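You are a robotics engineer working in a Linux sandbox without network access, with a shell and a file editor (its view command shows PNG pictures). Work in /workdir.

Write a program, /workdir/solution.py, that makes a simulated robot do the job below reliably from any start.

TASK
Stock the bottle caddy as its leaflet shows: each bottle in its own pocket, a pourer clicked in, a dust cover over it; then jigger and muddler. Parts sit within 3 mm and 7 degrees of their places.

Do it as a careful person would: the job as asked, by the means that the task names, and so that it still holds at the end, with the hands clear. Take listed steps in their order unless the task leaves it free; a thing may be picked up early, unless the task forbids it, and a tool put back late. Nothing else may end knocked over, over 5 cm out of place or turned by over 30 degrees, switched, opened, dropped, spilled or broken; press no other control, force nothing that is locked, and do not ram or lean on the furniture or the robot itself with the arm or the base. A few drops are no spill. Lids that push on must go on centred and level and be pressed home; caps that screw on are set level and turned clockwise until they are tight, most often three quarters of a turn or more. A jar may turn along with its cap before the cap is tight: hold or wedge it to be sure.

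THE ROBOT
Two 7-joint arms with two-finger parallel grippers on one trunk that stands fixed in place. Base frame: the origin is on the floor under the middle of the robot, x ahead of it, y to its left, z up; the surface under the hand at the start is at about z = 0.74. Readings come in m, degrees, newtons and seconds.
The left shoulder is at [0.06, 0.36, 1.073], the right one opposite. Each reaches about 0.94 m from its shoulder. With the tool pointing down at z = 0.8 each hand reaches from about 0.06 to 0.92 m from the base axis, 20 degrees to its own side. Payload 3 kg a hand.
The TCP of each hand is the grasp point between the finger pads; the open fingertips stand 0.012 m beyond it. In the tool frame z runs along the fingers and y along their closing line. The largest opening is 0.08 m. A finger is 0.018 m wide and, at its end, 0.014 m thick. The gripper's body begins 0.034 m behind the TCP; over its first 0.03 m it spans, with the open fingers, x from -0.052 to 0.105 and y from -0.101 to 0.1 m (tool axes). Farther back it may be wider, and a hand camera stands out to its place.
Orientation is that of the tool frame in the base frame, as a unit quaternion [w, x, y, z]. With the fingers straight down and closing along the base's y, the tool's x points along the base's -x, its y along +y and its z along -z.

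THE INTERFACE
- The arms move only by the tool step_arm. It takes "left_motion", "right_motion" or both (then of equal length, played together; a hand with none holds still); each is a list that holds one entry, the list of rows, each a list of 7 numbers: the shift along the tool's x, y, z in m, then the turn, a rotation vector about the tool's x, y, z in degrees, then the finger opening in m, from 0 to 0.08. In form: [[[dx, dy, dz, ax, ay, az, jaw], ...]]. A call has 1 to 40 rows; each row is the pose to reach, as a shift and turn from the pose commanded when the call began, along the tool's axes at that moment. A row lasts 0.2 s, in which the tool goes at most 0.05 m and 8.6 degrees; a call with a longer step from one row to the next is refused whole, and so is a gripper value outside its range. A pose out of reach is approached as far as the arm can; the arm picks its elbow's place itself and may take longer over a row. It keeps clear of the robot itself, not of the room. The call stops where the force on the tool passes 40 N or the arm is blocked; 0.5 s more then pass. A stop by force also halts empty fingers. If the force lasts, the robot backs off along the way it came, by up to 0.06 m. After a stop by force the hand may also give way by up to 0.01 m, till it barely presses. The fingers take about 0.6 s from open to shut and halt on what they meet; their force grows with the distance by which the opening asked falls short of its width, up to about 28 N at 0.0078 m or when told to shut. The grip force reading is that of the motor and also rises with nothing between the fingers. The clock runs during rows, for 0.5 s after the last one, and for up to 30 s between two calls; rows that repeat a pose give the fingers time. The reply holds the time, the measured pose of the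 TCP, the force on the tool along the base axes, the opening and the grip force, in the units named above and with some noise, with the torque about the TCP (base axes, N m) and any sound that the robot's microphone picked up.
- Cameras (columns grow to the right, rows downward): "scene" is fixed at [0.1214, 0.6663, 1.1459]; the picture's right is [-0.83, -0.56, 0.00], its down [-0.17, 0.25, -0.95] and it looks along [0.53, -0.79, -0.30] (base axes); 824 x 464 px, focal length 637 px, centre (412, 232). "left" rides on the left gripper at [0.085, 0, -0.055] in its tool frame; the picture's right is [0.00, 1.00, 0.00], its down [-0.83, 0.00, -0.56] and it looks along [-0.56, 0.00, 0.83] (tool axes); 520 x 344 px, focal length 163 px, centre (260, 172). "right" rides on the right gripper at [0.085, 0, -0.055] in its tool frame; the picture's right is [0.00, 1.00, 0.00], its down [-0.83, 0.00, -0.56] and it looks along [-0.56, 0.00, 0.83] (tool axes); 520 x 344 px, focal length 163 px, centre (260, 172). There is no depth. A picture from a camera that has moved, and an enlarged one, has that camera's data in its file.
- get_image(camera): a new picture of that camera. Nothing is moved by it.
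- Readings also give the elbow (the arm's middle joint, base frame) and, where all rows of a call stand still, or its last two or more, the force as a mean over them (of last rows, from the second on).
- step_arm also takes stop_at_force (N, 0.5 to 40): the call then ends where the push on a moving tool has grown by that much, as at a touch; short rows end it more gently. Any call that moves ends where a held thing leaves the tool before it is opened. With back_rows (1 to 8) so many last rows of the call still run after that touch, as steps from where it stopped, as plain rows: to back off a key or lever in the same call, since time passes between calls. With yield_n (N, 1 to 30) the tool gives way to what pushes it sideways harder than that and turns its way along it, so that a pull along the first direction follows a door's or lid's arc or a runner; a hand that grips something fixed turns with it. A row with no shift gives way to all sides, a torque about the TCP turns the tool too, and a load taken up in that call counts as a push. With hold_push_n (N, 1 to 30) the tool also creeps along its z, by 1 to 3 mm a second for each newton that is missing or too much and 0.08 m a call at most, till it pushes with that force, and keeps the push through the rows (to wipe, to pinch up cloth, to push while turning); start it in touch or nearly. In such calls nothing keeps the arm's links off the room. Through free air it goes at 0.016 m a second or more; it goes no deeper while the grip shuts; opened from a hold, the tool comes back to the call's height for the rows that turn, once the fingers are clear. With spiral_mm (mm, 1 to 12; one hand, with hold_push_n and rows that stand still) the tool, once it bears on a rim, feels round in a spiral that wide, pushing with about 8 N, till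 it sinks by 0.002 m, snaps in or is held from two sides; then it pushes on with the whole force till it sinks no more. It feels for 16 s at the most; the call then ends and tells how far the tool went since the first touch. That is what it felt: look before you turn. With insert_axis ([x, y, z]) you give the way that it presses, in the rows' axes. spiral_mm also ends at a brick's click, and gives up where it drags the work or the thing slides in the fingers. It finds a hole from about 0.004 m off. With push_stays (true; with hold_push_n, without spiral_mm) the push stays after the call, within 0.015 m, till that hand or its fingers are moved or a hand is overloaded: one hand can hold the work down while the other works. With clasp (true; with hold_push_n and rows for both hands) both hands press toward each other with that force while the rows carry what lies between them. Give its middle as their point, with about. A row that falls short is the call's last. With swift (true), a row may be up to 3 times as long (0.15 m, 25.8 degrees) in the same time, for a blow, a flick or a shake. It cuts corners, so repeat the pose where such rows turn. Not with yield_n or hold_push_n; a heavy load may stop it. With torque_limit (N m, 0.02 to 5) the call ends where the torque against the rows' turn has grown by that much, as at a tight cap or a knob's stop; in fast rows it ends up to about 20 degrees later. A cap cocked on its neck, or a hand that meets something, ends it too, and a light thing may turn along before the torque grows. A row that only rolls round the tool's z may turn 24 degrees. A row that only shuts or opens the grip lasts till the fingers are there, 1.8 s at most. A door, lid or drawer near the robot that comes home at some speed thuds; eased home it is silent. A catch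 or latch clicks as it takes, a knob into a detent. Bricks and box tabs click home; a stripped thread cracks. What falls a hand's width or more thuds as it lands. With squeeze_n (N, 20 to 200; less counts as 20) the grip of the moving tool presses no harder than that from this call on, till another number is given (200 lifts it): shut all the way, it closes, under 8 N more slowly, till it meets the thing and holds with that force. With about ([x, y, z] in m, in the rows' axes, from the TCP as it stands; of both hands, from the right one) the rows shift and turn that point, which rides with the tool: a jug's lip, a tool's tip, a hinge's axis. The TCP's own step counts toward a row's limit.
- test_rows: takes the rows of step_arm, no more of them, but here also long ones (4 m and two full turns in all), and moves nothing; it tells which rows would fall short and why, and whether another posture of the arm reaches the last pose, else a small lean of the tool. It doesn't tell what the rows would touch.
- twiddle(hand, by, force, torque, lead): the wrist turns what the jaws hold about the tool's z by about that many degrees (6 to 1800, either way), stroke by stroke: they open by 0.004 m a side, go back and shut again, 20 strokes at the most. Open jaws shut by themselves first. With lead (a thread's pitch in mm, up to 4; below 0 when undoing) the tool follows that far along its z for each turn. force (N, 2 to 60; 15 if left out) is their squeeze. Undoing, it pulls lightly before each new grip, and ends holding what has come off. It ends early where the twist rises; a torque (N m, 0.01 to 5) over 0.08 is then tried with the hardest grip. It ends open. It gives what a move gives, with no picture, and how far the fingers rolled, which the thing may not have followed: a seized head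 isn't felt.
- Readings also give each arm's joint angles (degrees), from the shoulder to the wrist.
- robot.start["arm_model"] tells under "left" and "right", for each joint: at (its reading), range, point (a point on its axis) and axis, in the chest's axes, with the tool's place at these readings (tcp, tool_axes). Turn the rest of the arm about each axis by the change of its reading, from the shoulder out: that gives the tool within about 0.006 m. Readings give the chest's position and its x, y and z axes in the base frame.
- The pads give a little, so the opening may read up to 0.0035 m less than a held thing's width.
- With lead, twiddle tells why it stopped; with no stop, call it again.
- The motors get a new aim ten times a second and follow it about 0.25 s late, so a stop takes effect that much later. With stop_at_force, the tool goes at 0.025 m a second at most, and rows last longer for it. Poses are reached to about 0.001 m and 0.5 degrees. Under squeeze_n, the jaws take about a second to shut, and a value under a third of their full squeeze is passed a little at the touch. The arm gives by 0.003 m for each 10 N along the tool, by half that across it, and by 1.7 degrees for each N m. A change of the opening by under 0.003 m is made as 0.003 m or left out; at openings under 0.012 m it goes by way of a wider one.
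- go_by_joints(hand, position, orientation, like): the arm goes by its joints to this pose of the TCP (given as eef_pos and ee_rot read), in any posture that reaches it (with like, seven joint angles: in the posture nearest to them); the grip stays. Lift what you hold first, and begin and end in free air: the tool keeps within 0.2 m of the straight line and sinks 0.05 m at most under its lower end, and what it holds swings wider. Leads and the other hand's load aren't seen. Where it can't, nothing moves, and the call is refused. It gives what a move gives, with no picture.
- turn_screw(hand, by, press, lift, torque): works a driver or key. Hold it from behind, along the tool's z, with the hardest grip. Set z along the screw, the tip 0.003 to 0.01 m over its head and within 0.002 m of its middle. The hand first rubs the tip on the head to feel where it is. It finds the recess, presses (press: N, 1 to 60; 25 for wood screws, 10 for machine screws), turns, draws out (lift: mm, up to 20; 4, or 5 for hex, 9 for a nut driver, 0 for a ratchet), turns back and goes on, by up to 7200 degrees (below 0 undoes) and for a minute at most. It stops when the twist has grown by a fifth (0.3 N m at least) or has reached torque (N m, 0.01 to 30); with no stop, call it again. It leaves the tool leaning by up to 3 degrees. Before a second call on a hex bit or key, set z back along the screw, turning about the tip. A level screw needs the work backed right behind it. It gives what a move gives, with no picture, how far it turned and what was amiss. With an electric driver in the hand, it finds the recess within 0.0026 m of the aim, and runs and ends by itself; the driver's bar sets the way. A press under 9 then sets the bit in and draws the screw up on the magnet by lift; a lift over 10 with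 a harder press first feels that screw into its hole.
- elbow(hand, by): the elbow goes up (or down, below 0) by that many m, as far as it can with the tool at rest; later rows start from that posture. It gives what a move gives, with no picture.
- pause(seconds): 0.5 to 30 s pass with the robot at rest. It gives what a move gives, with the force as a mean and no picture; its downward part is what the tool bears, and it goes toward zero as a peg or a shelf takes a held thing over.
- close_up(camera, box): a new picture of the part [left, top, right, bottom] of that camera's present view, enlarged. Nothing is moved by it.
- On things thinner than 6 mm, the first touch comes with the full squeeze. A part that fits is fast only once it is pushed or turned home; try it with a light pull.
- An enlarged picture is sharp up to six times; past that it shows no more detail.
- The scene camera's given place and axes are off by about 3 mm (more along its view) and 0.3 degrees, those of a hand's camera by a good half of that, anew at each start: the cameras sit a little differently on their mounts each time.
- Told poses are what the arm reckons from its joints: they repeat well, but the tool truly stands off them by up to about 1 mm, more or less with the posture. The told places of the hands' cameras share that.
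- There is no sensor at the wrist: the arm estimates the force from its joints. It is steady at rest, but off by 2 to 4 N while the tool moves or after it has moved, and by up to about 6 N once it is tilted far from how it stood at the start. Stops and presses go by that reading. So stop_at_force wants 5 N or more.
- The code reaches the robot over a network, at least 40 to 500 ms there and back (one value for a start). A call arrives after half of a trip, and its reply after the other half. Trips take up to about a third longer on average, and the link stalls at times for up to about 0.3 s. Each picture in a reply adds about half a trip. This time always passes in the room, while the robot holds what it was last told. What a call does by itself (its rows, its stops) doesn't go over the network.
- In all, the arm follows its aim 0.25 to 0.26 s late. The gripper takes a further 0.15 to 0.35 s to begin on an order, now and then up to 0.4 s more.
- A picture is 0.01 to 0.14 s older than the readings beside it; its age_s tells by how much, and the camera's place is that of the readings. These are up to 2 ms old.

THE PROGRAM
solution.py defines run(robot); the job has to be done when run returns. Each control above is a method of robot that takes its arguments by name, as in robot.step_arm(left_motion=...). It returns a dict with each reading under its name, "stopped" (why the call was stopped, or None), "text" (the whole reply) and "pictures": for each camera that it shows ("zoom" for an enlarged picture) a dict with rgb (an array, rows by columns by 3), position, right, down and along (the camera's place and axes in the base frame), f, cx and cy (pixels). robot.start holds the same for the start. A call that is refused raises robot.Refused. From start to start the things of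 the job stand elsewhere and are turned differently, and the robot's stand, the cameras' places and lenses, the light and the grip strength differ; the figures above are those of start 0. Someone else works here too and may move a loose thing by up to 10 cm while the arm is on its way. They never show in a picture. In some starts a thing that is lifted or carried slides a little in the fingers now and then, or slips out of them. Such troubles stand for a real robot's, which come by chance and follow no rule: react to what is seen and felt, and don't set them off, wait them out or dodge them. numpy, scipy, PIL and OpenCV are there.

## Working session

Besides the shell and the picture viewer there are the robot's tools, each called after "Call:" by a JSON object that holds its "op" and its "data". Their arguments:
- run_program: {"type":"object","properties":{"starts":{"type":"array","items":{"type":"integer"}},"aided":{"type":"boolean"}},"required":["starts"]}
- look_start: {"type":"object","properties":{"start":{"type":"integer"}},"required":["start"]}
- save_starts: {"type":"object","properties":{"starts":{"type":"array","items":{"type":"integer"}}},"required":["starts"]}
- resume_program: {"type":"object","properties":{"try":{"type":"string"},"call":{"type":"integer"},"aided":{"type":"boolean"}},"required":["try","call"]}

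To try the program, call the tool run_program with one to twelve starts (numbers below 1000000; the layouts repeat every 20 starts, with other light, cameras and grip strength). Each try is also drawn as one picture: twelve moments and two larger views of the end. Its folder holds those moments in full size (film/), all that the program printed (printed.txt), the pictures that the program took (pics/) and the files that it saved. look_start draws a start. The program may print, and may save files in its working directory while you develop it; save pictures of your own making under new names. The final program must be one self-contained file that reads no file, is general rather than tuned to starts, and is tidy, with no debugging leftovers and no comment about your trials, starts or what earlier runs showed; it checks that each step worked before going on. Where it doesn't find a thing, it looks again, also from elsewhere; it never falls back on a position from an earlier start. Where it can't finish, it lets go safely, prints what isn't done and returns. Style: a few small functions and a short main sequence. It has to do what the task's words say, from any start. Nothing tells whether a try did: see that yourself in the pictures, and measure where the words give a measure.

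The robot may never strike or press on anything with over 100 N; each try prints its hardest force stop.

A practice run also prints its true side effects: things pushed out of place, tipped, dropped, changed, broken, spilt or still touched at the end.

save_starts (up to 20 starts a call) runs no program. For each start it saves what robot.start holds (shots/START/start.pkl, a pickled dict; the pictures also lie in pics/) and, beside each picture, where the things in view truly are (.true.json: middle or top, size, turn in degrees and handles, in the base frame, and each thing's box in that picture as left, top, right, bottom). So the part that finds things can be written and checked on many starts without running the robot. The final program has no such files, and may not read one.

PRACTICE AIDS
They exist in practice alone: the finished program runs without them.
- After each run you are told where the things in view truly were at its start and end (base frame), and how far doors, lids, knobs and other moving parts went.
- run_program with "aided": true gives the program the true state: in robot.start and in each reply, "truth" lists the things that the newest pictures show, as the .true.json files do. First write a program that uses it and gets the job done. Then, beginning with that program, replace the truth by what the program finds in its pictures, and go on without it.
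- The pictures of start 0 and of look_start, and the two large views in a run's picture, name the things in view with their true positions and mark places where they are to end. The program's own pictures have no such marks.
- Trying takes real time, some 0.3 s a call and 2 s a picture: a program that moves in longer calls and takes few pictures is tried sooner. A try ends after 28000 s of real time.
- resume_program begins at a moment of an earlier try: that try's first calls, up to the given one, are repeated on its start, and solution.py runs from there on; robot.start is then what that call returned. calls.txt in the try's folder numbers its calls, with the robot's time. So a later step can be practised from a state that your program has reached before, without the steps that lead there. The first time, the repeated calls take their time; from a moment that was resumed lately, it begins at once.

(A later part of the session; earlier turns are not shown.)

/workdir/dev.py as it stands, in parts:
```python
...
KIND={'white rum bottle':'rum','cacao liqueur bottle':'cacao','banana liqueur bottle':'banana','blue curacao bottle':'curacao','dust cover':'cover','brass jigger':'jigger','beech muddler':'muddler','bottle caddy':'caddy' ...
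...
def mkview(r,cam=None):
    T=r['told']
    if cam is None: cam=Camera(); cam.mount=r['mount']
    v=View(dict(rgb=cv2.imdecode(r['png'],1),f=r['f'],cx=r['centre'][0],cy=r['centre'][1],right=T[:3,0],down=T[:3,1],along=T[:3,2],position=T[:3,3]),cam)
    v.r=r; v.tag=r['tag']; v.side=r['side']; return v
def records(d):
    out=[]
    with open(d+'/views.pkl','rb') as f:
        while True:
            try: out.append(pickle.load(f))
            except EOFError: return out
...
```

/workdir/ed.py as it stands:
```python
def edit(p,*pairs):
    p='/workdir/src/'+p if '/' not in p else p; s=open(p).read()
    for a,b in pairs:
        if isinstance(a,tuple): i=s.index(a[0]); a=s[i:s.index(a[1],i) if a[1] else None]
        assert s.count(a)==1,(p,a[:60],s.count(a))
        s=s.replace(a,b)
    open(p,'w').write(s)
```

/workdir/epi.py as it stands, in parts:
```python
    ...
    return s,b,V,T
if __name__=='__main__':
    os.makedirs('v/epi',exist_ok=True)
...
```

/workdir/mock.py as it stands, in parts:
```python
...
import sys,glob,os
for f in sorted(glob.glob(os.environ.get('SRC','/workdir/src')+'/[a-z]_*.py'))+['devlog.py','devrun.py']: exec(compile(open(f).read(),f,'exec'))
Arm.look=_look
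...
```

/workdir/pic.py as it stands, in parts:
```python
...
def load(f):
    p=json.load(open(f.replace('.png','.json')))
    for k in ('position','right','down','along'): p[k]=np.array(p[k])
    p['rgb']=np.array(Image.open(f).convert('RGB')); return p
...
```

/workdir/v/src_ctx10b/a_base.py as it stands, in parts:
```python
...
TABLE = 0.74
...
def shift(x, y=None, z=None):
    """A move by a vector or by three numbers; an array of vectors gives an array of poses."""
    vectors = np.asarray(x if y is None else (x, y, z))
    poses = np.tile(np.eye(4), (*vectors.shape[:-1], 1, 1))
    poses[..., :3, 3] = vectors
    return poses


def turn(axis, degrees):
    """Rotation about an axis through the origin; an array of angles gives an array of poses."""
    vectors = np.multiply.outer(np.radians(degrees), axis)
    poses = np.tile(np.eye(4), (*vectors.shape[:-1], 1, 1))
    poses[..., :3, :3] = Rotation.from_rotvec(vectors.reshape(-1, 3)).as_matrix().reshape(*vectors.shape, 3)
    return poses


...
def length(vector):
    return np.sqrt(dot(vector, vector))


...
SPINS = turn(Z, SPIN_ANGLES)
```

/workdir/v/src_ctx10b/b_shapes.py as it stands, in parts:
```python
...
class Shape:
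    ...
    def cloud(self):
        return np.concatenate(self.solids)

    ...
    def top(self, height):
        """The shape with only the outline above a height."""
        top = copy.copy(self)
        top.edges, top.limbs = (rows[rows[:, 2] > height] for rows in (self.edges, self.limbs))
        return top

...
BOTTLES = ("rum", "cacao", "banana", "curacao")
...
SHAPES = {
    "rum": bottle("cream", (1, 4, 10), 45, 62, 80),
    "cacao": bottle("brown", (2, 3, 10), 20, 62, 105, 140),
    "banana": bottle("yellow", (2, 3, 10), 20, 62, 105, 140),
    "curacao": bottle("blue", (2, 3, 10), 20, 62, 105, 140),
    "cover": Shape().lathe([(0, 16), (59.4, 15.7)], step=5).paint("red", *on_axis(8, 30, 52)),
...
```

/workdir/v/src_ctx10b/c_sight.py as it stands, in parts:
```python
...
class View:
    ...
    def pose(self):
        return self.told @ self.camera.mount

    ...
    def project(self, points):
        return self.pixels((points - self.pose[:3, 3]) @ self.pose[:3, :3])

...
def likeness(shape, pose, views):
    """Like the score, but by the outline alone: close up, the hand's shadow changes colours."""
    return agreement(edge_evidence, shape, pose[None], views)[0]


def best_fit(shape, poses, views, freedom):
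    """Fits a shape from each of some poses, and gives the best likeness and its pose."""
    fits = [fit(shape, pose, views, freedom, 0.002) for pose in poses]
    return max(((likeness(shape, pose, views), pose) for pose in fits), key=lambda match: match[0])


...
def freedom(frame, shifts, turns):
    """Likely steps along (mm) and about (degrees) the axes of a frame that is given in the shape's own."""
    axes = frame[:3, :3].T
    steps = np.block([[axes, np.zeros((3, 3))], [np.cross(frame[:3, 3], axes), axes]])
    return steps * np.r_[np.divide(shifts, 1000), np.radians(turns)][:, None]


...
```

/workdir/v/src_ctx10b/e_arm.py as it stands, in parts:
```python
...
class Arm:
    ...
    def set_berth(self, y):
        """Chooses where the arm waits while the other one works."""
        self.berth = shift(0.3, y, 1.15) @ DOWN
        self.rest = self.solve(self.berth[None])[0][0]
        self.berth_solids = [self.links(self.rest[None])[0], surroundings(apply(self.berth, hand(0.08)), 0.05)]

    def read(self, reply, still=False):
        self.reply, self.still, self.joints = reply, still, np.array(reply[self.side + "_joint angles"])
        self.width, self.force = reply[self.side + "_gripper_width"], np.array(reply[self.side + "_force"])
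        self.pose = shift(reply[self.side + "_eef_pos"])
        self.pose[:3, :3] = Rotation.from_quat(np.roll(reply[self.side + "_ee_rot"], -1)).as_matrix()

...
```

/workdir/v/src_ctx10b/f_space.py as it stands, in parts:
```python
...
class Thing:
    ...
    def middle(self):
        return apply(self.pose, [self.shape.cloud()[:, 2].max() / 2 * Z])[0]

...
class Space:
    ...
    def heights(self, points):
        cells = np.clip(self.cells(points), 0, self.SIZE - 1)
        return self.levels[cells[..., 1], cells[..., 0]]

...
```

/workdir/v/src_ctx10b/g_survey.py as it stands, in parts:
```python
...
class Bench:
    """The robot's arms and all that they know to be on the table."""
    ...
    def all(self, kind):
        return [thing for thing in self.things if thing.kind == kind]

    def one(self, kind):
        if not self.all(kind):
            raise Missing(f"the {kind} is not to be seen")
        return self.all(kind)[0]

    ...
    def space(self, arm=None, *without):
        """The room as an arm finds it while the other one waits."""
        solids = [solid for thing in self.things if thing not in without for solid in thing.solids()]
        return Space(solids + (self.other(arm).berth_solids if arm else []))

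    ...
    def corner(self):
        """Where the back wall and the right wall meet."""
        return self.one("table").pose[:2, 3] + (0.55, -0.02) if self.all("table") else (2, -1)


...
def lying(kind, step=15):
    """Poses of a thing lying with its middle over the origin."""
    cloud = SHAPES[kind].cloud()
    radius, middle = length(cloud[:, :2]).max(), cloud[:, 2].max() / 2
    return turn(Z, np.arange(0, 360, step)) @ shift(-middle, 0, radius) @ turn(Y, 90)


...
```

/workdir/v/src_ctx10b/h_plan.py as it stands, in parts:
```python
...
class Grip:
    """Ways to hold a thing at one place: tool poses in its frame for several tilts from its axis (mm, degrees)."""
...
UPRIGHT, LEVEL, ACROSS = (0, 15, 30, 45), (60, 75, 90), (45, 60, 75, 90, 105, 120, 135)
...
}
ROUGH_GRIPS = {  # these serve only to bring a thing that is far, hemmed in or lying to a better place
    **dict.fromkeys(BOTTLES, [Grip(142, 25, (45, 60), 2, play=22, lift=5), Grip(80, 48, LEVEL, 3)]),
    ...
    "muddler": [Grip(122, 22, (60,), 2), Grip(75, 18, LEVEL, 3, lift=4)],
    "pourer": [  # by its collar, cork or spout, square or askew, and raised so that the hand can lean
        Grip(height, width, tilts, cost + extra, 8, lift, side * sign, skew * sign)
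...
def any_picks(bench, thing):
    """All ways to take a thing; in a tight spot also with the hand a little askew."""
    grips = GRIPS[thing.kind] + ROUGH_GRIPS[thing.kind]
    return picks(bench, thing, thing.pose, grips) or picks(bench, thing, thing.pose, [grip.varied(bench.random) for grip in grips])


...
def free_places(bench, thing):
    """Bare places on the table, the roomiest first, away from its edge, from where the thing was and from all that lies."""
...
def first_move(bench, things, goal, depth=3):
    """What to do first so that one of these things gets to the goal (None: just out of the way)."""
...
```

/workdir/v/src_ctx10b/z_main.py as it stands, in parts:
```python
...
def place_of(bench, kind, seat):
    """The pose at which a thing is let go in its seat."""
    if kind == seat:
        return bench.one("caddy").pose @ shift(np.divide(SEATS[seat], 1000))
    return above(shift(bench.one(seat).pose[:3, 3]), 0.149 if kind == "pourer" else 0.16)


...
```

Call:
{"op": "run_program", "data": {"starts": [300,301,302,304,305,307], "aided": true}}

```text
start 300: the program ran to its end; ended at 4040 s after 2423 calls; force stops 0; side effects: bc pourer on the floor; picture: runs/041_start300/film.png
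truly, at the start (base frame, m): bottle caddy middle [0.592, -0.16, 0.765], turned -90.0 degrees; white rum bottle middle [0.752, 0.222, 0.82], turned 124.0 degrees; dust cover middle [0.462, -0.141, 0.77], turned -13.0 degrees; cacao liqueur bottle middle [0.663, 0.102, 0.82], turned -60.0 degrees; dust cover middle [0.481, -0.298, 0.77], turned -10.0 degrees; banana liqueur bottle middle [0.547, 0.073, 0.82], turned 111.0 degrees; dust cover middle [0.676, -0.506, 0.77], turned -34.0 degrees; blue curacao bottle middle [0.401, -0.04, 0.82], turned 56.0 degrees; dust cover middle [0.406, -0.189, 0.77], turned 71.0 degrees; brass jigger middle [0.432, 0.121, 0.777], turned -76.0 degrees; beech muddler middle [0.599, -0.403, 0.817], turned -82.0 degrees; pourer middle [0.421, -0.529, 0.752], turned 146.0 degrees; pourer middle [0.379, -0.371, 0.752], turned -21.0 degrees; pourer middle [0.387, -0.298, 0.752], turned 168.0 degrees; pourer middle [0.599, -0.521, 0.752], turned -171.0 degrees; pourer drying block middle [0.54, -0.411, 0.76], turned -82.0 degrees
truly, at the end (base frame, m): bottle caddy middle [0.592, -0.16, 0.765], turned -90.0 degrees; white rum bottle middle [0.631, -0.049, 0.836], turned 3.0 degrees; dust cover middle [0.462, -0.141, 0.77], turned -13.0 degrees; cacao liqueur bottle middle [0.631, -0.123, 0.836], turned 179.0 degrees; dust cover middle [0.481, -0.298, 0.77], turned -10.0 degrees; banana liqueur bottle middle [0.631, -0.197, 0.836], turned 172.0 degrees; dust cover middle [0.676, -0.506, 0.77], turned -34.0 degrees; blue curacao bottle middle [0.63, -0.272, 0.836], turned 62.0 degrees; dust cover middle [0.406, -0.189, 0.77], turned 71.0 degrees; brass jigger middle [0.432, 0.121, 0.777], turned -76.0 degrees; beech muddler middle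 [0.6, -0.403, 0.818], turned -82.0 degrees; pourer middle [0.288, -0.511, 0.013], turned 119.0 degrees; pourer middle [0.631, -0.049, 0.931], turned -90.0 degrees; pourer middle [0.631, -0.123, 0.931], turned -89.0 degrees; pourer middle [0.631, -0.197, 0.931], turned -87.0 degrees; red nozzle middle [0.44, 0.51, 0.751], turned -90.0 degrees
Stopped: no pourer is to be seen. Not done: pourer for the curacao, cover for the rum, cover for the cacao, cover for the banana, cover for the curacao, jigger, muddler.

start 301: the program ran to its end; ended at 1735 s after 893 calls; force stops 0; side effects: none; picture: runs/041_start301/film.png
truly, at the start (base frame, m): bottle caddy middle [0.792, -0.16, 0.765], turned -90.0 degrees; white rum bottle middle [0.925, 0.164, 0.82], turned -104.0 degrees; dust cover middle [0.662, -0.061, 0.77], turned 165.0 degrees; cacao liqueur bottle middle [0.724, 0.059, 0.82], turned -50.0 degrees; dust cover middle [0.677, -0.147, 0.77], turned 56.0 degrees; banana liqueur bottle middle [0.595, 0.128, 0.82], turned -84.0 degrees; dust cover middle [0.627, -0.413, 0.77], turned 4.0 degrees; blue curacao bottle middle [0.62, 0.054, 0.82], turned 180.0 degrees; dust cover middle [0.598, -0.16, 0.77], turned -88.0 degrees; brass jigger middle [0.611, -0.326, 0.777], turned 26.0 degrees; beech muddler middle [0.851, -0.435, 0.817], turned -88.0 degrees; pourer middle [0.872, -0.53, 0.752], turned 85.0 degrees; pourer middle [0.664, -0.501, 0.752], turned -56.0 degrees; pourer middle [0.941, -0.413, 0.752], turned -158.0 degrees; pourer middle [0.684, -0.29, 0.752], turned -109.0 degrees; cream charger middle [0.66, 0.28, 0.782], turned -90.0 degrees
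truly, at the end (base frame, m): bottle caddy middle [0.792, -0.16, 0.765], turned -90.0 degrees; white rum bottle middle [0.831, -0.049, 0.836], turned -150.0 degrees; dust cover middle [0.83, -0.197, 0.946], turned -149.0 degrees; cacao liqueur bottle middle [0.83, -0.123, 0.836], turned -53.0 degrees; dust cover middle [0.83, -0.124, 0.946], turned -78.0 degrees; banana liqueur bottle middle [0.83, -0.197, 0.836], turned -83.0 degrees; dust cover middle [0.83, -0.271, 0.946], turned -11.0 degrees; blue curacao bottle middle [0.83, -0.271, 0.836], turned -60.0 degrees; dust cover middle [0.831, -0.049, 0.946], turned -89.0 degrees; brass jigger middle [0.747, -0.086, 0.793], turned 33.0 degrees; beech muddler middle [0.746, -0.235, 0.824], turned -59.0 degrees; pourer middle [0.83, -0.197, 0.931], turned -87.0 degrees; pourer middle [0.831, -0.049, 0.931], turned -89.0 degrees; pourer middle [0.83, -0.271, 0.931], turned -88.0 degrees; pourer middle [0.83, -0.123, 0.931], turned -90.0 degrees

start 302: the program ran to its end; ended at 1428 s after 764 calls; force stops 0; side effects: none; picture: runs/041_start302/film.png
truly, at the start (base frame, m): bottle caddy middle [0.648, -0.097, 0.765], turned -87.0 degrees; white rum bottle middle [0.624, 0.192, 0.82], turned 2.0 degrees; dust cover middle [0.514, -0.084, 0.77], turned -98.0 degrees; cacao liqueur bottle middle [0.505, 0.01, 0.82], turned -61.0 degrees; dust cover middle [0.459, -0.181, 0.77], turned -27.0 degrees; banana liqueur bottle middle [0.47, 0.085, 0.82], turned 82.0 degrees; dust cover middle [0.82, -0.348, 0.77], turned 116.0 degrees; blue curacao bottle middle [0.698, 0.125, 0.82], turned 106.0 degrees; dust cover middle [0.503, -0.258, 0.77], turned -74.0 degrees; brass jigger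 middle [0.495, 0.212, 0.777], turned -135.0 degrees; beech muddler middle [0.695, -0.365, 0.817], turned -90.0 degrees; pourer middle [0.421, -0.436, 0.752], turned -12.0 degrees; pourer middle [0.429, -0.381, 0.752], turned -64.0 degrees; pourer middle [0.541, -0.328, 0.753], turned -154.0 degrees; pourer middle [0.637, -0.467, 0.752], turned 98.0 degrees; pourer drying block middle [0.635, -0.365, 0.76], turned -90.0 degrees
truly, at the end (base frame, m): bottle caddy middle [0.648, -0.097, 0.765], turned -87.0 degrees; white rum bottle middle [0.679, 0.015, 0.836], turned -115.0 degrees; dust cover middle [0.685, -0.058, 0.946], turned -54.0 degrees; cacao liqueur bottle middle [0.684, -0.059, 0.836], turned -4.0 degrees; dust cover middle [0.679, 0.015, 0.946], turned 19.0 degrees; banana liqueur bottle middle [0.688, -0.133, 0.836], turned 85.0 degrees; dust cover middle [0.691, -0.206, 0.946], turned 161.0 degrees; blue curacao bottle middle [0.692, -0.206, 0.836], turned 130.0 degrees; dust cover middle [0.688, -0.133, 0.946], turned 0.0 degrees; brass jigger middle [0.598, -0.026, 0.793], turned 177.0 degrees; beech muddler middle [0.606, -0.173, 0.824], turned -87.0 degrees; pourer middle [0.688, -0.133, 0.931], turned -86.0 degrees; pourer middle [0.684, -0.059, 0.931], turned -87.0 degrees; charger sleeve middle [0.5, 0.42, 0.77], turned -90.0 degrees; white nozzle middle [0.49, 0.495, 0.751], turned -90.0 degrees; red nozzle middle [0.49, 0.56, 0.751], turned -90.0 degrees

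start 304: the program ran to its end; ended at 1246 s after 733 calls; force stops 0; side effects: none; picture: runs/041_start304/film.png
truly, at the start (base frame, m): bottle caddy middle [0.546, -0.111, 0.765], turned -89.0 degrees; white rum bottle middle [0.542, 0.113, 0.82], turned 10.0 degrees; dust cover middle [0.448, 0.16, 0.77], turned 2.0 degrees; cacao liqueur bottle middle [0.649, 0.148, 0.82], turned 163.0 degrees; dust cover middle [0.419, -0.186, 0.77], turned 179.0 degrees; banana liqueur bottle middle [0.547, 0.223, 0.82], turned -12.0 degrees; dust cover middle [0.382, -0.343, 0.77], turned 152.0 degrees; blue curacao bottle middle [0.348, -0.188, 0.82], turned 169.0 degrees; dust cover middle [0.565, -0.443, 0.77], turned -164.0 degrees; brass jigger middle [0.364, 0.18, 0.777], turned 104.0 degrees; beech muddler middle [0.589, -0.35, 0.817], turned -94.0 degrees; pourer middle [0.412, -0.044, 0.752], turned -44.0 degrees; pourer middle [0.445, -0.13, 0.752], turned -130.0 degrees; pourer middle [0.449, -0.448, 0.752], turned -166.0 degrees; pourer middle [0.663, -0.431, 0.752], turned 172.0 degrees; pourer drying block middle [0.529, -0.346, 0.76], turned -94.0 degrees
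truly, at the end (base frame, m): bottle caddy middle [0.546, -0.111, 0.765], turned -89.0 degrees; white rum bottle middle [0.584, 0.001, 0.836], turned 8.0 degrees; dust cover middle [0.583, 0.0, 0.946], turned 3.0 degrees; cacao liqueur bottle middle [0.584, -0.073, 0.836], turned 38.0 degrees; dust cover middle [0.585, -0.148, 0.946], turned 103.0 degrees; banana liqueur bottle middle [0.585, -0.148, 0.836], turned -133.0 degrees; dust cover middle [0.586, -0.222, 0.946], turned 106.0 degrees; blue curacao bottle middle [0.586, -0.222, 0.836], turned -161.0 degrees; dust cover middle [0.584, -0.073, 0.946], turned -148.0 degrees; brass jigger middle [0.501, -0.037, 0.793], turned 105.0 degrees; beech muddler middle [0.501, -0.186, 0.824], turned -123.0 degrees; pourer middle [0.584, 0.001, 0.931], turned -89.0 degrees; pourer middle [0.586, -0.222, 0.931], turned -89.0 degrees; pourer middle [0.584, -0.073, 0.931], turned -90.0 degrees; charger sleeve middle [0.4, 0.42, 0.77], turned -90.0 degrees; white nozzle middle [0.39, 0.495, 0.751], turned -90.0 degrees

start 305: the program ran to its end; ended at 1360 s after 779 calls; force stops 0; side effects: none; picture: runs/041_start305/film.png
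truly, at the start (base frame, m): bottle caddy middle [0.533, -0.132, 0.765], turned -98.0 degrees; white rum bottle middle [0.393, 0.228, 0.82], turned 32.0 degrees; dust cover middle [0.392, -0.179, 0.77], turned 119.0 degrees; cacao liqueur bottle middle [0.396, 0.125, 0.82], turned 49.0 degrees; dust cover middle [0.358, -0.344, 0.77], turned -142.0 degrees; banana liqueur bottle middle [0.655, 0.212, 0.82], turned 125.0 degrees; dust cover middle [0.457, -0.474, 0.77], turned -26.0 degrees; blue curacao bottle middle [0.363, 0.024, 0.82], turned 147.0 degrees; dust cover middle [0.353, -0.476, 0.77], turned 104.0 degrees; brass jigger middle [0.508, 0.142, 0.777], turned -59.0 degrees; beech muddler middle [0.583, -0.371, 0.817], turned -86.0 degrees; pourer middle [0.319, -0.211, 0.752], turned -82.0 degrees; pourer middle [0.396, -0.407, 0.753], turned -167.0 degrees; pourer middle [0.637, -0.43, 0.752], turned 110.0 degrees; pourer middle [0.537, -0.479, 0.752], turned 179.0 degrees; pourer drying block middle [0.523, -0.375, 0.76], turned -86.0 degrees
truly, at the end (base frame, m): bottle caddy middle [0.533, -0.132, 0.765], turned -98.0 degrees; white rum bottle middle [0.585, -0.027, 0.836], turned 23.0 degrees; dust cover middle [0.577, -0.1, 0.946], turned 105.0 degrees; cacao liqueur bottle middle [0.576, -0.1, 0.836], turned 102.0 degrees; dust cover middle [0.565, -0.174, 0.946], turned 69.0 degrees; banana liqueur bottle middle [0.566, -0.174, 0.836], turned -3.0 degrees; dust cover middle [0.585, -0.027, 0.946], turned -144.0 degrees; blue curacao bottle middle [0.557, -0.247, 0.836], turned -145.0 degrees; dust cover middle [0.557, -0.247, 0.946], turned 15.0 degrees; brass jigger middle [0.497, -0.053, 0.793], turned -67.0 degrees; beech muddler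 middle [0.478, -0.2, 0.824], turned -140.0 degrees; pourer middle [0.576, -0.1, 0.931], turned -97.0 degrees; pourer middle [0.566, -0.174, 0.931], turned -98.0 degrees; pourer middle [0.557, -0.247, 0.931], turned -98.0 degrees; charger sleeve middle [0.4, 0.42, 0.77], turned -90.0 degrees; white nozzle middle [0.39, 0.495, 0.751], turned -90.0 degrees

start 307: the program ran to its end; ended at 2622 s after 1680 calls; force stops 0; side effects: none; picture: runs/041_start307/film.png
truly, at the start (base frame, m): bottle caddy middle [0.745, -0.096, 0.765], turned -87.0 degrees; white rum bottle middle [0.771, 0.13, 0.82], turned 67.0 degrees; dust cover middle [0.622, -0.034, 0.77], turned 75.0 degrees; cacao liqueur bottle middle [0.587, -0.101, 0.82], turned -65.0 degrees; dust cover middle [0.615, -0.468, 0.77], turned -98.0 degrees; banana liqueur bottle middle [0.585, 0.071, 0.82], turned 58.0 degrees; dust cover middle [0.519, -0.345, 0.77], turned 27.0 degrees; blue curacao bottle middle [0.871, 0.237, 0.82], turned -4.0 degrees; dust cover middle [0.513, -0.276, 0.77], turned -33.0 degrees; brass jigger middle [0.602, -0.266, 0.777], turned 142.0 degrees; beech muddler middle [0.759, -0.372, 0.817], turned -88.0 degrees; pourer middle [0.823, -0.485, 0.753], turned -61.0 degrees; pourer middle [0.872, -0.37, 0.752], turned -148.0 degrees; pourer middle [0.529, -0.463, 0.752], turned -71.0 degrees; pourer middle [0.765, -0.479, 0.753], turned 123.0 degrees; caddy leaflet middle [0.944, -0.11, 0.873], turned -90.0 degrees
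truly, at the end (base frame, m): bottle caddy middle [0.745, -0.096, 0.765], turned -87.0 degrees; white rum bottle middle [0.778, 0.017, 0.836], turned 9.0 degrees; dust cover middle [0.778, 0.017, 0.946], turned 46.0 degrees; cacao liqueur bottle middle [0.78, -0.057, 0.836], turned 70.0 degrees; dust cover middle [0.781, -0.057, 0.946], turned -9.0 degrees; banana liqueur bottle middle [0.785, -0.132, 0.836], turned -119.0 degrees; dust cover middle [0.785, -0.132, 0.946], turned 102.0 degrees; blue curacao bottle middle [0.789, -0.205, 0.836], turned 44.0 degrees; dust cover middle [0.788, -0.206, 0.946], turned -33.0 degrees; brass jigger middle [0.696, -0.024, 0.793], turned -35.0 degrees; beech muddler middle [0.86, 0.169, 0.752], turned 91.0 degrees
Stopped: no way to take the muddler. Not done: muddler.
```

```bash
cd /workdir; python3 sum.py | grep -v "MOVED.*tilt 0" | cut -c1-330
```

```text
305: cuR0 ruR0 caR0 baL0 poR15
     END calls 779 clock 1359.7 real 1090 MB 542
301: ?po24/23/ baR15 cuR0 caR15 ruL45 poR15,r30,r45* poR30,r15,r30* (mudw22)R30
     MOVED 415 pourer [0.769 0.117 0.752] by 85 tilt 90
     spot 0.18 e[-76.1 -35.8 1.2] tilt90.0/90 yaw-135/-44 ?po25/25/ (mudw22)L0
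     END calls 893 clock 1734.4 real 1306 MB 550
304: ?po22/22/ cuL30 ruR0 baL0 caL0 poR45,r0,r0* poR16,r0,r0* poR45,r0,r0* (pouw29)R30
     spout 0.15 e[3.5 0.5 -4.5] tilt0.0/0 yaw-120/-127,r0,r0,r0* coR0
     load 0.37 e[-0.2 -0.6 0.1] tilt0.2/0 slid [-0.2 0.1 17.9] [-0. 0. -0.] coL0 coR0 coR30 coR30 jiR15 muR0
     END calls 733 clock 1245.8 real 1010 MB 541
300: cuR0
     load 0.29 e[-2.4 -0.4 -0.3] tilt0.2/0 slid [ 0.5 -0. 5.1] [ 0. -0. -0.] baR0 caL0 ruL0 (pouw25)R15 poL45,r0,r0* (pouw39)R30 poL30
     recaddy 0.14 e[-1.9 -0.2 -0.0] tilt0.0/0,r0,r0* (pouw39)R0 SLIPthe
     MOVED 421 pourer [ 0.384 -0.424 0.754] by 53 tilt 95
     ! 422 pause heard: thud, thud
     MOVED 422 pourer [ 0.279 -0.494 0.013] by 752 tilt 90 ?po2x/- ?po7x/- ?po5x/- ?po2x/- ?po5x/- (pouw39)R7
     lower 3.4 F [-5. 1. 8.] ?po5x/- ?po4x/- poR30,r0,r0* ?po5x/- ?po4x/- ?po5x/- ?po4x/- ?po1x/- ?po6x/- ?po8x/8x/- ?po2x/- ?po8x/- ?po3x/- ?po3x/- ?po3x/- ?po2x/5x/- ?po5x/- ?po5x/- ?po0x/- ?po4x/- ?po2x/- ?po2x/- ?po0x/-
     trouble 1043 Missing('no pourer is to be seen') ?po3x/-
     spout 0.14 e[-3.8 -75.7 -0.4] tilt0.0/0 yaw-131/-87,r0 ?po7x/- ?po5x/8x/- ?po4x/- ?po7x/- ?po5x/- ?po6x/6x/- ?po4x/- ?po4x/- ?po8x/- ?po5x/- ?po8x/- ?po9x/- ?po8x/- ?po4x/- ?po5x/- ?po6x/6x/- ?po7x/- ?po3x/- ?po14x/14x/ (pouw25)L36 ?po4x/- ?po6x/-
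     trouble 1405 Lost('the pourer is gone') ?po4x/- ?po2x/-
     spout 0.14 e[-3.9 -76.4 0.6] tilt0.0/0 yaw-170/-87,r0
     spout 0.14 e[-4.5 -76.4 1.6] tilt0.0/0 yaw178/-87,r0
     spout 0.13 e[-4.5 -76.3 1.0] tilt0.0/0 yaw123/-87,r0
     spout 0.12 e[-4.4 -75.5 0.5] tilt0.0/0 yaw-68/-87,r0
     spout 0.14 e[-3.8 -76.3 0.5] tilt0.0/0 yaw-161/-87,r0
     spout 0.13 e[-4.2 -76.1 0.7] tilt0.0/0 yaw-100/-87,r0
     spout 0.13 e[-3.9 -74.8 -1.6] tilt0.0/0 yaw44/-87,r0 ?po8x/- ?po7x/- ?po4x/- ?po5x/- ?po5x/- ?po5x/- ?po5x/- ?po4x/- ?po4x/3x/- ?po9x/9x/- ?po5x/9x/- ?po6x/7x/- ?po5x/5x/- ?po5x/- ?po4x/- ?po2x/- ?po5x/- ?po5x/- ?po5x/- ?po2x/- ?po6x/- ?po1x/- ?po4x/8x/-
     trouble 1972 Missing('no pourer is to be seen')
     spout 0.13 e[-3.7 -75.6 -0.1] tilt0.0/0 yaw-0/-87,r0
     spout 0.13 e[-3.9 -75.0 -1.7] tilt0.0/0 yaw37/-87,r0 ?po8x/- ?po4x/- ?po5x/- ?po8x/- ?po5x/- ?po4x/- ?po4x/- ?po4x/3x/- ?po7x/- ?po6x/- ?po6x/7x/- ?po7x/- ?po3x/- ?po4x/- ?po6x/- ?po4x/8x/- ?po4x/- ?po2x/- ?po2x/- ?po2x/-
     trouble 2418 Missing('no pourer is to be seen')
     END calls 2423 clock 4040.3 real 3216 MB 537
302: baR0 caR0 ruL0 cuR15 poR30,r0,r0* (pouw25)R0
     MOVED 288 pourer [0.655 0.206 0.753] by 46 tilt 90 poL15
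     recaddy 0.14 e[-1.4 -0.9 -0.0] tilt0.0/0,r0,r0* (pouw19)R15 poL15
     recaddy 0.12 e[-2.2 -1.1 -0.0] tilt0.0/0,r0,r0* (pouw39)R30 poL45,r0,r0* coL0 coR0 coR0 coR30 jiR15 muR0
     END calls 764 clock 1428.2 real 1125 MB 557
307: ?po26/26/ baR0 caR15 ruL15 (curw25)L15
     MOVED 372 pourer [0.804 0.15 0.753] by 47 tilt 86
     trouble 372 Lost('the pourer did not come along') ?po0x/- (pouw39)L0
     ! 442 step_arm heard: thud
     MOVED 442 pourer [0.675 0.081 0.756] by 127 tilt 91
     lower 95.9 F [-0. 1. -1.] stop ?po0x/- poL45 SLIP7
     trouble 510 Lost('the pourer did not come along') ?po9x/25/ poL45,r0,r0* (mudw22)R45
     MOVED 997 brass jigger [ 0.539 -0.27 0.76 ] by 65 tilt 89
     trouble 997 Lost('the jigger did not come along')
     MOVED 998 brass jigger [ 0.533 -0.268 0.758] by 7 tilt 89 ?ji2x/- ?ji36/37/ (jigw24)R30
     lower 3.1 F [-0. -1. 3.] (jigw42)L45
     MOVED 1161 beech muddler [0.861 0.169 0.757] by 110 tilt 87 ?mu3x/- ?mu4x/41/
     trouble 1221 Lost('no way to take the muddler')
     trouble 1267 Lost('no way to take the muddler')
     trouble 1313 Lost('no way to take the muddler')
     trouble 1359 Lost('no way to take the muddler')
     trouble 1402 Lost('no way to take the muddler')
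     trouble 1446 Lost('no way to take the muddler') ?mu39/38/
     trouble 1498 Lost('no way to take the muddler')
     trouble 1544 Lost('no way to take the muddler')
     trouble 1589 Lost('no way to take the muddler')
     trouble 1632 Lost('no way to take the muddler')
     trouble 1676 Lost('no way to take the muddler')
     END calls 1680 clock 2622.0 real 2028 MB 559
```

```bash
cd /workdir
grep -n "" runs/041_start300/log.txt | sed -n '/#40[0-9]/,+9p' | cut -c1-170 | head -12; sed -n 405,422p runs/041_start300/calls.txt | tr '\n' ';'; echo; grep -n "" runs/041_start307/log.txt | sed -n '/#11[3-5][0-9]/,+22p' | cut -c1-150 | head -26; python3 - <<'EOF'
__name__='x'; exec(open('epi.py').read())
for r in records('runs/041_start300'):
    if 405<r['n']<421: print(r['n'],r['eef'][:3,3].round(3),r['eef'][:3,2].round(2))
EOF
```

```text
79:#402 t744 SHIFT>0.60,0.07 pourer [ 0.389 -0.508] right cost11.3 w39 tilt0
80:    spot 0.29 e[-0.8 -0.3 1.7] tilt90.0/90 yaw-34/146
81:    closed 36.3/39
82:  ! 421 go_by_joints stopped (right hand): the held thing left the tool; the commanded pose is now the measured one heard: thud
83:  MOVED 421 pourer [ 0.384 -0.424  0.754] by 53 tilt 95
84:trouble 421 Trouble('the right arm was stopped on its way: stopped (right hand): the held thing left the tool; the commanded pose is now the measured one')
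85:  ! 422 pause  heard: thud, thud
86:  MOVED 422 pourer [ 0.279 -0.494  0.013] by 752 tilt 90
87:  MOVED 423 pourer [ 0.29  -0.514  0.013] by 23 tilt 90
88:  MOVED 424 pourer [ 0.288 -0.511  0.013] by 4 tilt 90
405 759.2 s go_by_joints;406 761.5 s go_by_joints;407 763.8 s go_by_joints;408 765.1 s step_arm;409 768.9 s step_arm;410 770.1 s pause;411 770.3 s close_up;412 774.0 s step_arm;413 775.2 s pause;414 775.4 s close_up;415 777.1 s step_arm;416 780.0 s step_arm;417 781.8 s step_arm;418 783.9 s step_arm;419 787.1 s step_arm;420 788.4 s step_arm;421 790.2 s go_by_joints;422 791.9 s pause;
244:#1145 t2002 STOCK muddler [0.763 0.171] left cost0.8 w22 tilt30
245:    spot 0.49 e[-0.5 0.9 -0.5] tilt0.0/0
246:    closed 21.3/22
247:  ! 1161 step_arm stopped in row 8 (left hand): the held thing left the tool; the commanded pose is now the measured one heard: thud
248:  MOVED 1161 beech muddler [0.861 0.169 0.757] by 110 tilt 87
249:trouble 1161 Trouble('the left arm was stopped on its way: stopped in row 8 (left hand): the held thing left the tool; the commanded pose is now t
250:  MOVED 1162 beech muddler [0.86  0.169 0.752] by 5 tilt 91
251:  see caddy 0.17 [ 0.745 -0.097] MB 559
252:  see leaflet 0.25 [ 0.85 -0.11] MB 559
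253:  see other leaflet 0.41 [0.851 0.607] MB 559
254:  see block 0.37 [ 0.699 -0.375] MB 559
255:    again 0.01 muddler e[-97.5 1.9 55.5] tilt0.0/91
256:  inspect 1207 muddler [0.762 0.171 0.807]
257:  see muddler 0.06 MB 559
258:    spot 0.03 e[-86.6 -10.8 55.5] tilt0.0/91
259:  refuted muddler
260:  see muddler 0.06 MB 559
261:  inspect 1214 muddler [0.813 0.175 0.808]
262:  see muddler 0.21 MB 559
263:    spot 0.04 e[-55.5 1.3 55.5] tilt0.0/91
264:    spot 0.41 e[0.0 0.3 -0.3] tilt90.0/91
265:trouble 1221 Lost('no way to take the muddler')
266:  see caddy 0.18 [ 0.745 -0.097] MB 559
411 [ 0.405 -0.513  0.862] [ 0.  0. -1.]
414 [ 0.405 -0.513  0.802] [ 0.  0. -1.]
```

```bash
cd /workdir; python3 t54.py 307 1221 2>&1 | cut -c1-400; cat grips.py | head -30
```

```text
lying muddler 0.17 [0.86  0.17  0.752] [ 1.   -0.02  0.  ]
307 front [ 0.5  -0.53] caddy [ 0.74 -0.1 ]
muddler 0 []
[[0.74, 0.17], [0.66, 0.17], [0.6, 0.13], [0.7, 0.11], [0.6, 0.21], [0.78, 0.11], [0.56, 0.07], [0.56, -0.01]]
   [0.74 0.17] None   [0.66 0.17] None   [0.6  0.13] None   [0.7  0.11] None   [0.6  0.21] None   [0.78 0.11] None   [0.56 0.07] None   [ 0.56 -0.01] None
import glob,re,collections,sys
S=collections.defaultdict(list)
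for f in sorted(glob.glob('runs/0[1-9][0-9]_start*/log.txt')):
    run=int(f[5:8]); 
    if run<int(sys.argv[1]) or run==30: continue
    L=open(f).read().split('\n#')[1:]
    for b in L:
        h=b.split('\n')[0].split(); 
        if len(h)<5: continue
        kind=h[3]; key=(kind if kind in('pourer','cover','muddler','jigger') else 'bottle',h[2][:5],h[-2])
        if 'closed' not in b and 'trouble' not in b: continue
        tr=re.search(r'trouble \d+ (.*)',b); c=re.search(r'closed ([\d.]+)',b)
        pre=b[:tr.start()] if tr else b
        out='ok' if not tr or 'spout' in pre else tr.group(1)[:60]
        S[key].append((f[5:8]+'/'+f.split('start')[1].split('/')[0],h[-1],c and c.group(1),out))
for k in sorted(S):
    v=S[k]; print(k,len(v),'ok',sum(x[3]=='ok' for x in v), 'widths',sorted({round(float(x[2])) for x in v if x[2] and x[3]=='ok'}) if k[0]=='pourer' else '')
    for x in v:
        if x[3]!='ok': print('      ',*x)
```

```bash
cd /workdir; cat > t60.py <<'EOF'
"""t60.py kind count [seed] : how often is there a plan for a thing that fell near its place or a stopover"""
import sys,time,glob,os,pickle
for f in sorted(glob.glob(os.environ.get('SRC','/workdir/src')+'/[a-z]_*.py')): exec(compile(open(f).read(),f,'exec'))
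class FakeRobot:
    def __init__(s,n): s.start=pickle.load(open(f'/workdir/shots/{n%20}/start.pkl','rb'))
ORDER=['bottle','pourer','cover','jigger','muddler']
def case(kind,seed):
    rng=np.random.default_rng(seed); n=seed%20; b=Bench(FakeRobot(n))
    b.things=[Thing(k,P) for k,P in pickle.load(open(f'v/things{n}.pkl','rb'))]; b.arms[0].set_berth(max(b.corner[1]+.17,-.5))
    stage=ORDER.index(kind); name=BOTTLES[rng.integers(4)] if stage==0 else kind
    th=b.all(name)[rng.integers(len(b.all(name)))]
    for k,seats,st in [(None,BOTTLES,0),('pourer',BOTTLES,1),('cover',BOTTLES,2),('jigger',['jigger'],3)]:
        if st<stage:
            for s in seats:
                kk=k or s; P=place_of(b,kk,s); b.things.remove(b.all(kk)[0] if not b.all(kk)[0].stocked else [t for t in b.all(kk) if not t.stocked][0]); b.things.append(Thing('spout' if kk=='pourer' else kk,P,True))
    if stage in(1,2): b.things=[t for t in b.things if t.kind!=kind or t is th]
    origin=th.middle() if rng.random()<.6 else next(free_places(b,th)); sp=b.space(None,th); c=b.one('table').pose[:2,3]
    for _ in range(200):
        a=rng.uniform(0,360); p=origin+rng.uniform(.03,.12)*turn(Z,a)[:3,0]; p[2]=TABLE
        th.pose=shift(p)@lying(name,5)[rng.integers(72)]; C=th.cloud()
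        if (sp.heights(C)[:,0]<=TABLE).all() and (p[:2]>c+.012).all(): break
    seat=name if stage in(0,3,4) else BOTTLES[rng.integers(4)]
    return b,th,place_of(b,name,seat)
if __name__=='__main__':
    kind=sys.argv[1]; seeds=eval(sys.argv[2]); bad=[]; t0=time.time()
    for seed in seeds:
        b,th,goal=case(kind,seed)
        try: first_move(b,[th],goal)
        except Trouble:
            bad.append(seed); c=b.one('table').pose[:2,3]
            print(' ',kind,seed,'at',th.middle()[:2].round(2),'rel',(th.middle()[:2]-c).round(2),'dir',th.pose[:2,2].round(1),'picks',len(any_picks(b,th)),flush=True)
    print(kind,'bad',len(bad),'of',len(seeds),bad,'%.0fs'%(time.time()-t0))
EOF
export OMP_NUM_THREADS=1 OPENBLAS_NUM_THREADS=1
( (for k in muddler cover; do timeout 280 python3 t60.py $k "range(40)"; done) > o1.txt 2>&1 & (for k in jigger bottle; do timeout 280 python3 t60.py $k "range(40)"; done) > o2.txt 2>&1; wait); cat o1.txt o2.txt
```

```text
  muddler 1 at [ 0.88 -0.49] rel [0.33 0.09] dir [-0.6 -0.8] picks 0
  muddler 3 at [ 0.62 -0.49] rel [0.22 0.04] dir [-0.9 -0.5] picks 0
  muddler 6 at [ 0.64 -0.45] rel [0.34 0.08] dir [ 1.  -0.2] picks 0
  muddler 7 at [0.87 0.17] rel [0.36 0.7 ] dir [0.7 0.7] picks 0
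  muddler 8 at [ 0.85 -0.47] rel [0.3  0.11] dir [0.4 0.9] picks 0
  muddler 10 at [0.72 0.2 ] rel [0.27 0.78] dir [-1.  -0.1] picks 0
  muddler 12 at [ 0.8  -0.39] rel [0.4  0.14] dir [ 1.  -0.2] picks 0
  muddler 18 at [ 0.84 -0.41] rel [0.34 0.12] dir [-0.5 -0.9] picks 0
  muddler 21 at [0.71 0.01] rel [0.16 0.59] dir [0.9 0.5] picks 0
  muddler 25 at [ 0.63 -0.31] rel [0.33 0.22] dir [ 0.2 -1. ] picks 0
  muddler 28 at [0.88 0.04] rel [0.33 0.61] dir [ 0.1 -1. ] picks 0
  muddler 30 at [ 0.77 -0.51] rel [0.32 0.07] dir [-0.9 -0.5] picks 0
  muddler 32 at [ 0.73 -0.46] rel [0.33 0.07] dir [-1.   0.3] picks 1
  muddler 34 at [ 0.68 -0.63] rel [0.43 0.05] dir [-1.   0.1] picks 0
  muddler 38 at [ 0.84 -0.43] rel [0.33 0.1 ] dir [0.3 1. ] picks 0
muddler bad 15 of 40 [1, 3, 6, 7, 8, 10, 12, 18, 21, 25, 28, 30, 32, 34, 38] 33s
  cover 27 at [ 0.71 -0.51] rel [0.21 0.02] dir [-0.1 -1. ] picks 0
  cover 32 at [ 0.72 -0.06] rel [0.32 0.47] dir [-0.3  1. ] picks 0
  cover 39 at [ 0.76 -0.35] rel [0.46 0.18] dir [-1.  0.] picks 0
cover bad 3 of 40 [27, 32, 39] 70s
  jigger 36 at [0.43 0.25] rel [0.03 0.78] dir [ 0.9 -0.4] picks 0
jigger bad 1 of 40 [36] 59s
  bottle 1 at [0.8  0.21] rel [0.25 0.79] dir [-1.  0.] picks 0
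  bottle 4 at [0.46 0.27] rel [0.16 0.79] dir [-1.   0.2] picks 0
  bottle 19 at [0.46 0.25] rel [0.15 0.78] dir [-0.9  0.5] picks 0
  bottle 25 at [0.67 0.27] rel [0.37 0.8 ] dir [0.6 0.8] picks 0
  bottle 26 at [0.46 0.25] rel [0.16 0.78] dir [-1.   0.1] picks 0
  bottle 31 at [0.64 0.24] rel [0.34 0.77] dir [1.  0.3] picks 0
bottle bad 6 of 40 [1, 4, 19, 25, 26, 31] 73s
```

```bash
cd /workdir; cat > /tmp/e1.py <<'EOF'
from ed import edit
edit('h_plan.py',
(("ROUGH_GRIPS = {","    \"pourer\": [  # by its collar"),'''

def from_the_side(*places):
    """Grips across a thing at some heights, widths and costs, also raised so that the hand can lean."""
    return [Grip(height, width, ACROSS, cost + extra, 10, lift) for height, width, cost in places for lift, extra in ((4, 0), (9.5, 4))]


ROUGH_GRIPS = {  # these serve only to bring a thing that is far, hemmed in or lying to a better place
    **dict.fromkeys(BOTTLES, [Grip(142, 25, (45, 60), 2, play=22, lift=5), Grip(80, 48, LEVEL, 3),
                              *from_the_side((50, 48, 5), (15, 48, 7), (141, 25, 7))]),
    "cover": [Grip(48, 32, (45, 60), 3, lift=5), Grip(36, 32, LEVEL, 3), Grip(14, 32, (120, 135), 3),
              Grip(30, 60, (90,), 6, skew=90), *from_the_side((8, 32, 5), (52, 32, 5))],
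    "jigger": [Grip(66, 42, (45, 60), 3), Grip(30, 24, LEVEL, 3, play=26, lift=4), Grip(8, 36, (120, 135), 3),
               *from_the_side((8, 36, 5), (66, 42, 5))],
    "muddler": [Grip(122, 22, (60,), 2), Grip(75, 18, LEVEL, 3, lift=4), *from_the_side((12, 24, 6), (45, 24, 5), (85, 17, 5), (122, 22, 6))],
'''.lstrip('\n').join(['\n\n',''])))
EOF
PYTHONPATH=. python3 /tmp/e1.py; export OMP_NUM_THREADS=1 OPENBLAS_NUM_THREADS=1
( (for k in muddler cover; do timeout 280 python3 t60.py $k "range(40)"; done) > o1.txt 2>&1 & (for k in jigger bottle; do timeout 280 python3 t60.py $k "range(40)"; done) > o2.txt 2>&1; wait); cat o1.txt o2.txt
```

```text
  muddler 1 at [ 0.88 -0.49] rel [0.33 0.09] dir [-0.6 -0.8] picks 0
  muddler 10 at [0.72 0.2 ] rel [0.27 0.78] dir [-1.  -0.1] picks 0
  muddler 34 at [ 0.68 -0.63] rel [0.43 0.05] dir [-1.   0.1] picks 0
muddler bad 3 of 40 [1, 10, 34] 77s
  cover 32 at [ 0.72 -0.06] rel [0.32 0.47] dir [-0.3  1. ] picks 0
  cover 39 at [ 0.76 -0.35] rel [0.46 0.18] dir [-1.  0.] picks 0
cover bad 2 of 40 [32, 39] 109s
jigger bad 0 of 40 [] 62s
bottle bad 0 of 40 [] 115s
```

```bash
cd /workdir; cat > t61.py <<'EOF'
__name__='x'; exec(open('epi.py').read())
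S=SHAPES['spout']; out=[]
for d in sorted(glob.glob('runs/041_start30[0147]')):
    R=records(d)
    for a,r in zip(R,R[1:]):
        if r['n']-a['n']>9 or a['load'] or r['load'] or a['f']<500 or r['f']<500 or a['eef'][2,3]<1.0 or r['eef'][2,3]<1.0 or abs(a['eef']-r['eef']).max()<.3: continue
        V=[mkview(a),mkview(r)]; B=[t for t in r['truth'] if KIND.get(t['name']) in BOTTLES and t['centre'][2]>.83]
        if not B: continue
        ray=lambda v,p:length(v.project(np.array([p]))[0][0]-np.array(v.size)/2)
        t=min(B,key=lambda t:sum(ray(v,[*t['centre'][:2],.93]) for v in V))
        if max(ray(v,[*t['centre'][:2],.93]) for v in V)>40 or any(c['name']=='dust cover' and c['centre'][2]>.9 for c in r['truth']): continue
        P=[p for p in r['truth']+a['truth'] if p['name']=='pourer' and length(np.subtract(p['centre'],t['centre'])[:2])<.01]
        val,pose=best_fit(S,shift(*t['centre'][:2],.894)@SPINS,V,freedom(np.eye(4),(1,1,2),(0,0,15)))
        out.append((bool(P),val,likeness(S.top(.034),pose,V),1000*length(pose[:3,3]+.037*Z-P[0]['centre']) if P else 0))
O=np.array(out); np.set_printoptions(precision=2,linewidth=150)
for g in (0,1): M=O[O[:,0]==g]; print(g,len(M),np.sort(M[:,1]),np.sort(M[:,2]),np.sort(M[:,3])[-4:],sep='\n')
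EOF
timeout 550 python3 t61.py; grep -n "" runs/041_start304/log.txt | grep -B6 -A12 "spout 0.15" | cut -c1-120
```

```text
0
14
[0.07 0.09 0.1  0.1  0.1  0.1  0.1  0.1  0.1  0.1  0.11 0.11 0.12 0.13]
[0.03 0.03 0.04 0.05 0.05 0.05 0.07 0.07 0.09 0.09 0.09 0.1  0.1  0.1 ]
[0. 0. 0. 0.]
1
38
[0.23 0.24 0.25 0.26 0.26 0.26 0.26 0.27 0.27 0.28 0.28 0.28 0.28 0.29 0.29 0.29 0.29 0.29 0.29 0.29 0.29 0.3  0.3  0.3  0.3  0.3  0.3  0.3  0.31
 0.31 0.31 0.32 0.32 0.32 0.32 0.32 0.33 0.33]
[0.21 0.25 0.26 0.26 0.26 0.27 0.27 0.27 0.27 0.28 0.28 0.28 0.29 0.29 0.29 0.29 0.29 0.29 0.3  0.3  0.3  0.3  0.3  0.3  0.3  0.31 0.31 0.31 0.31
 0.31 0.31 0.32 0.32 0.32 0.32 0.34 0.34 0.35]
[1.55 1.57 1.57 1.63]
90:    spot 0.29 e[1.4 -1.0 -0.4] tilt90.0/90 yaw11/101
91:#453 t764 STOCK pourer [0.601 0.198] right cost3.2 w25 tilt30
92:    spot 0.30 e[1.2 -1.0 -0.1] tilt90.0/90 yaw-169/101
93:    closed 23.8/25
94:    load 0.22 e[0.2 -1.3 -0.3] tilt0.1/0 yaw45/-131 slid [-0.2 -0.1 -0.4] [-0. -0. -0.]
95:    recaddy 0.27 e[1.5 2.1 -0.0] tilt0.0/0
96:    spout 0.15 e[3.5 0.5 -4.5] tilt0.0/0 yaw-120/-127
97:    pinch right 0.0 31.0 31.0
98:    closed 8.4/8
99:    spout 0.22 e[0.5 -0.3 -1.3] tilt0.0/0 yaw-97/-96
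100:    pinch right 0.0 7.3 7.3
101:    closed 7.8/8
102:    spout 0.30 e[-0.2 -0.8 -0.4] tilt0.0/0 yaw-89/-89
103:    pinch right 0.0 -0.5 -0.5
104:    closed 7.8/8
105:  ! 537 step_arm  heard: snap
106:    press -5.0 F [ 0. -1. -0.] stop
107:    spout 0.29 e[0.1 -0.2 -0.2] tilt0.0/0 yaw-89/-89
108:#547 t918 STOCK cover [0.447 0.16 ] right cost0.9 w32 tilt0
```

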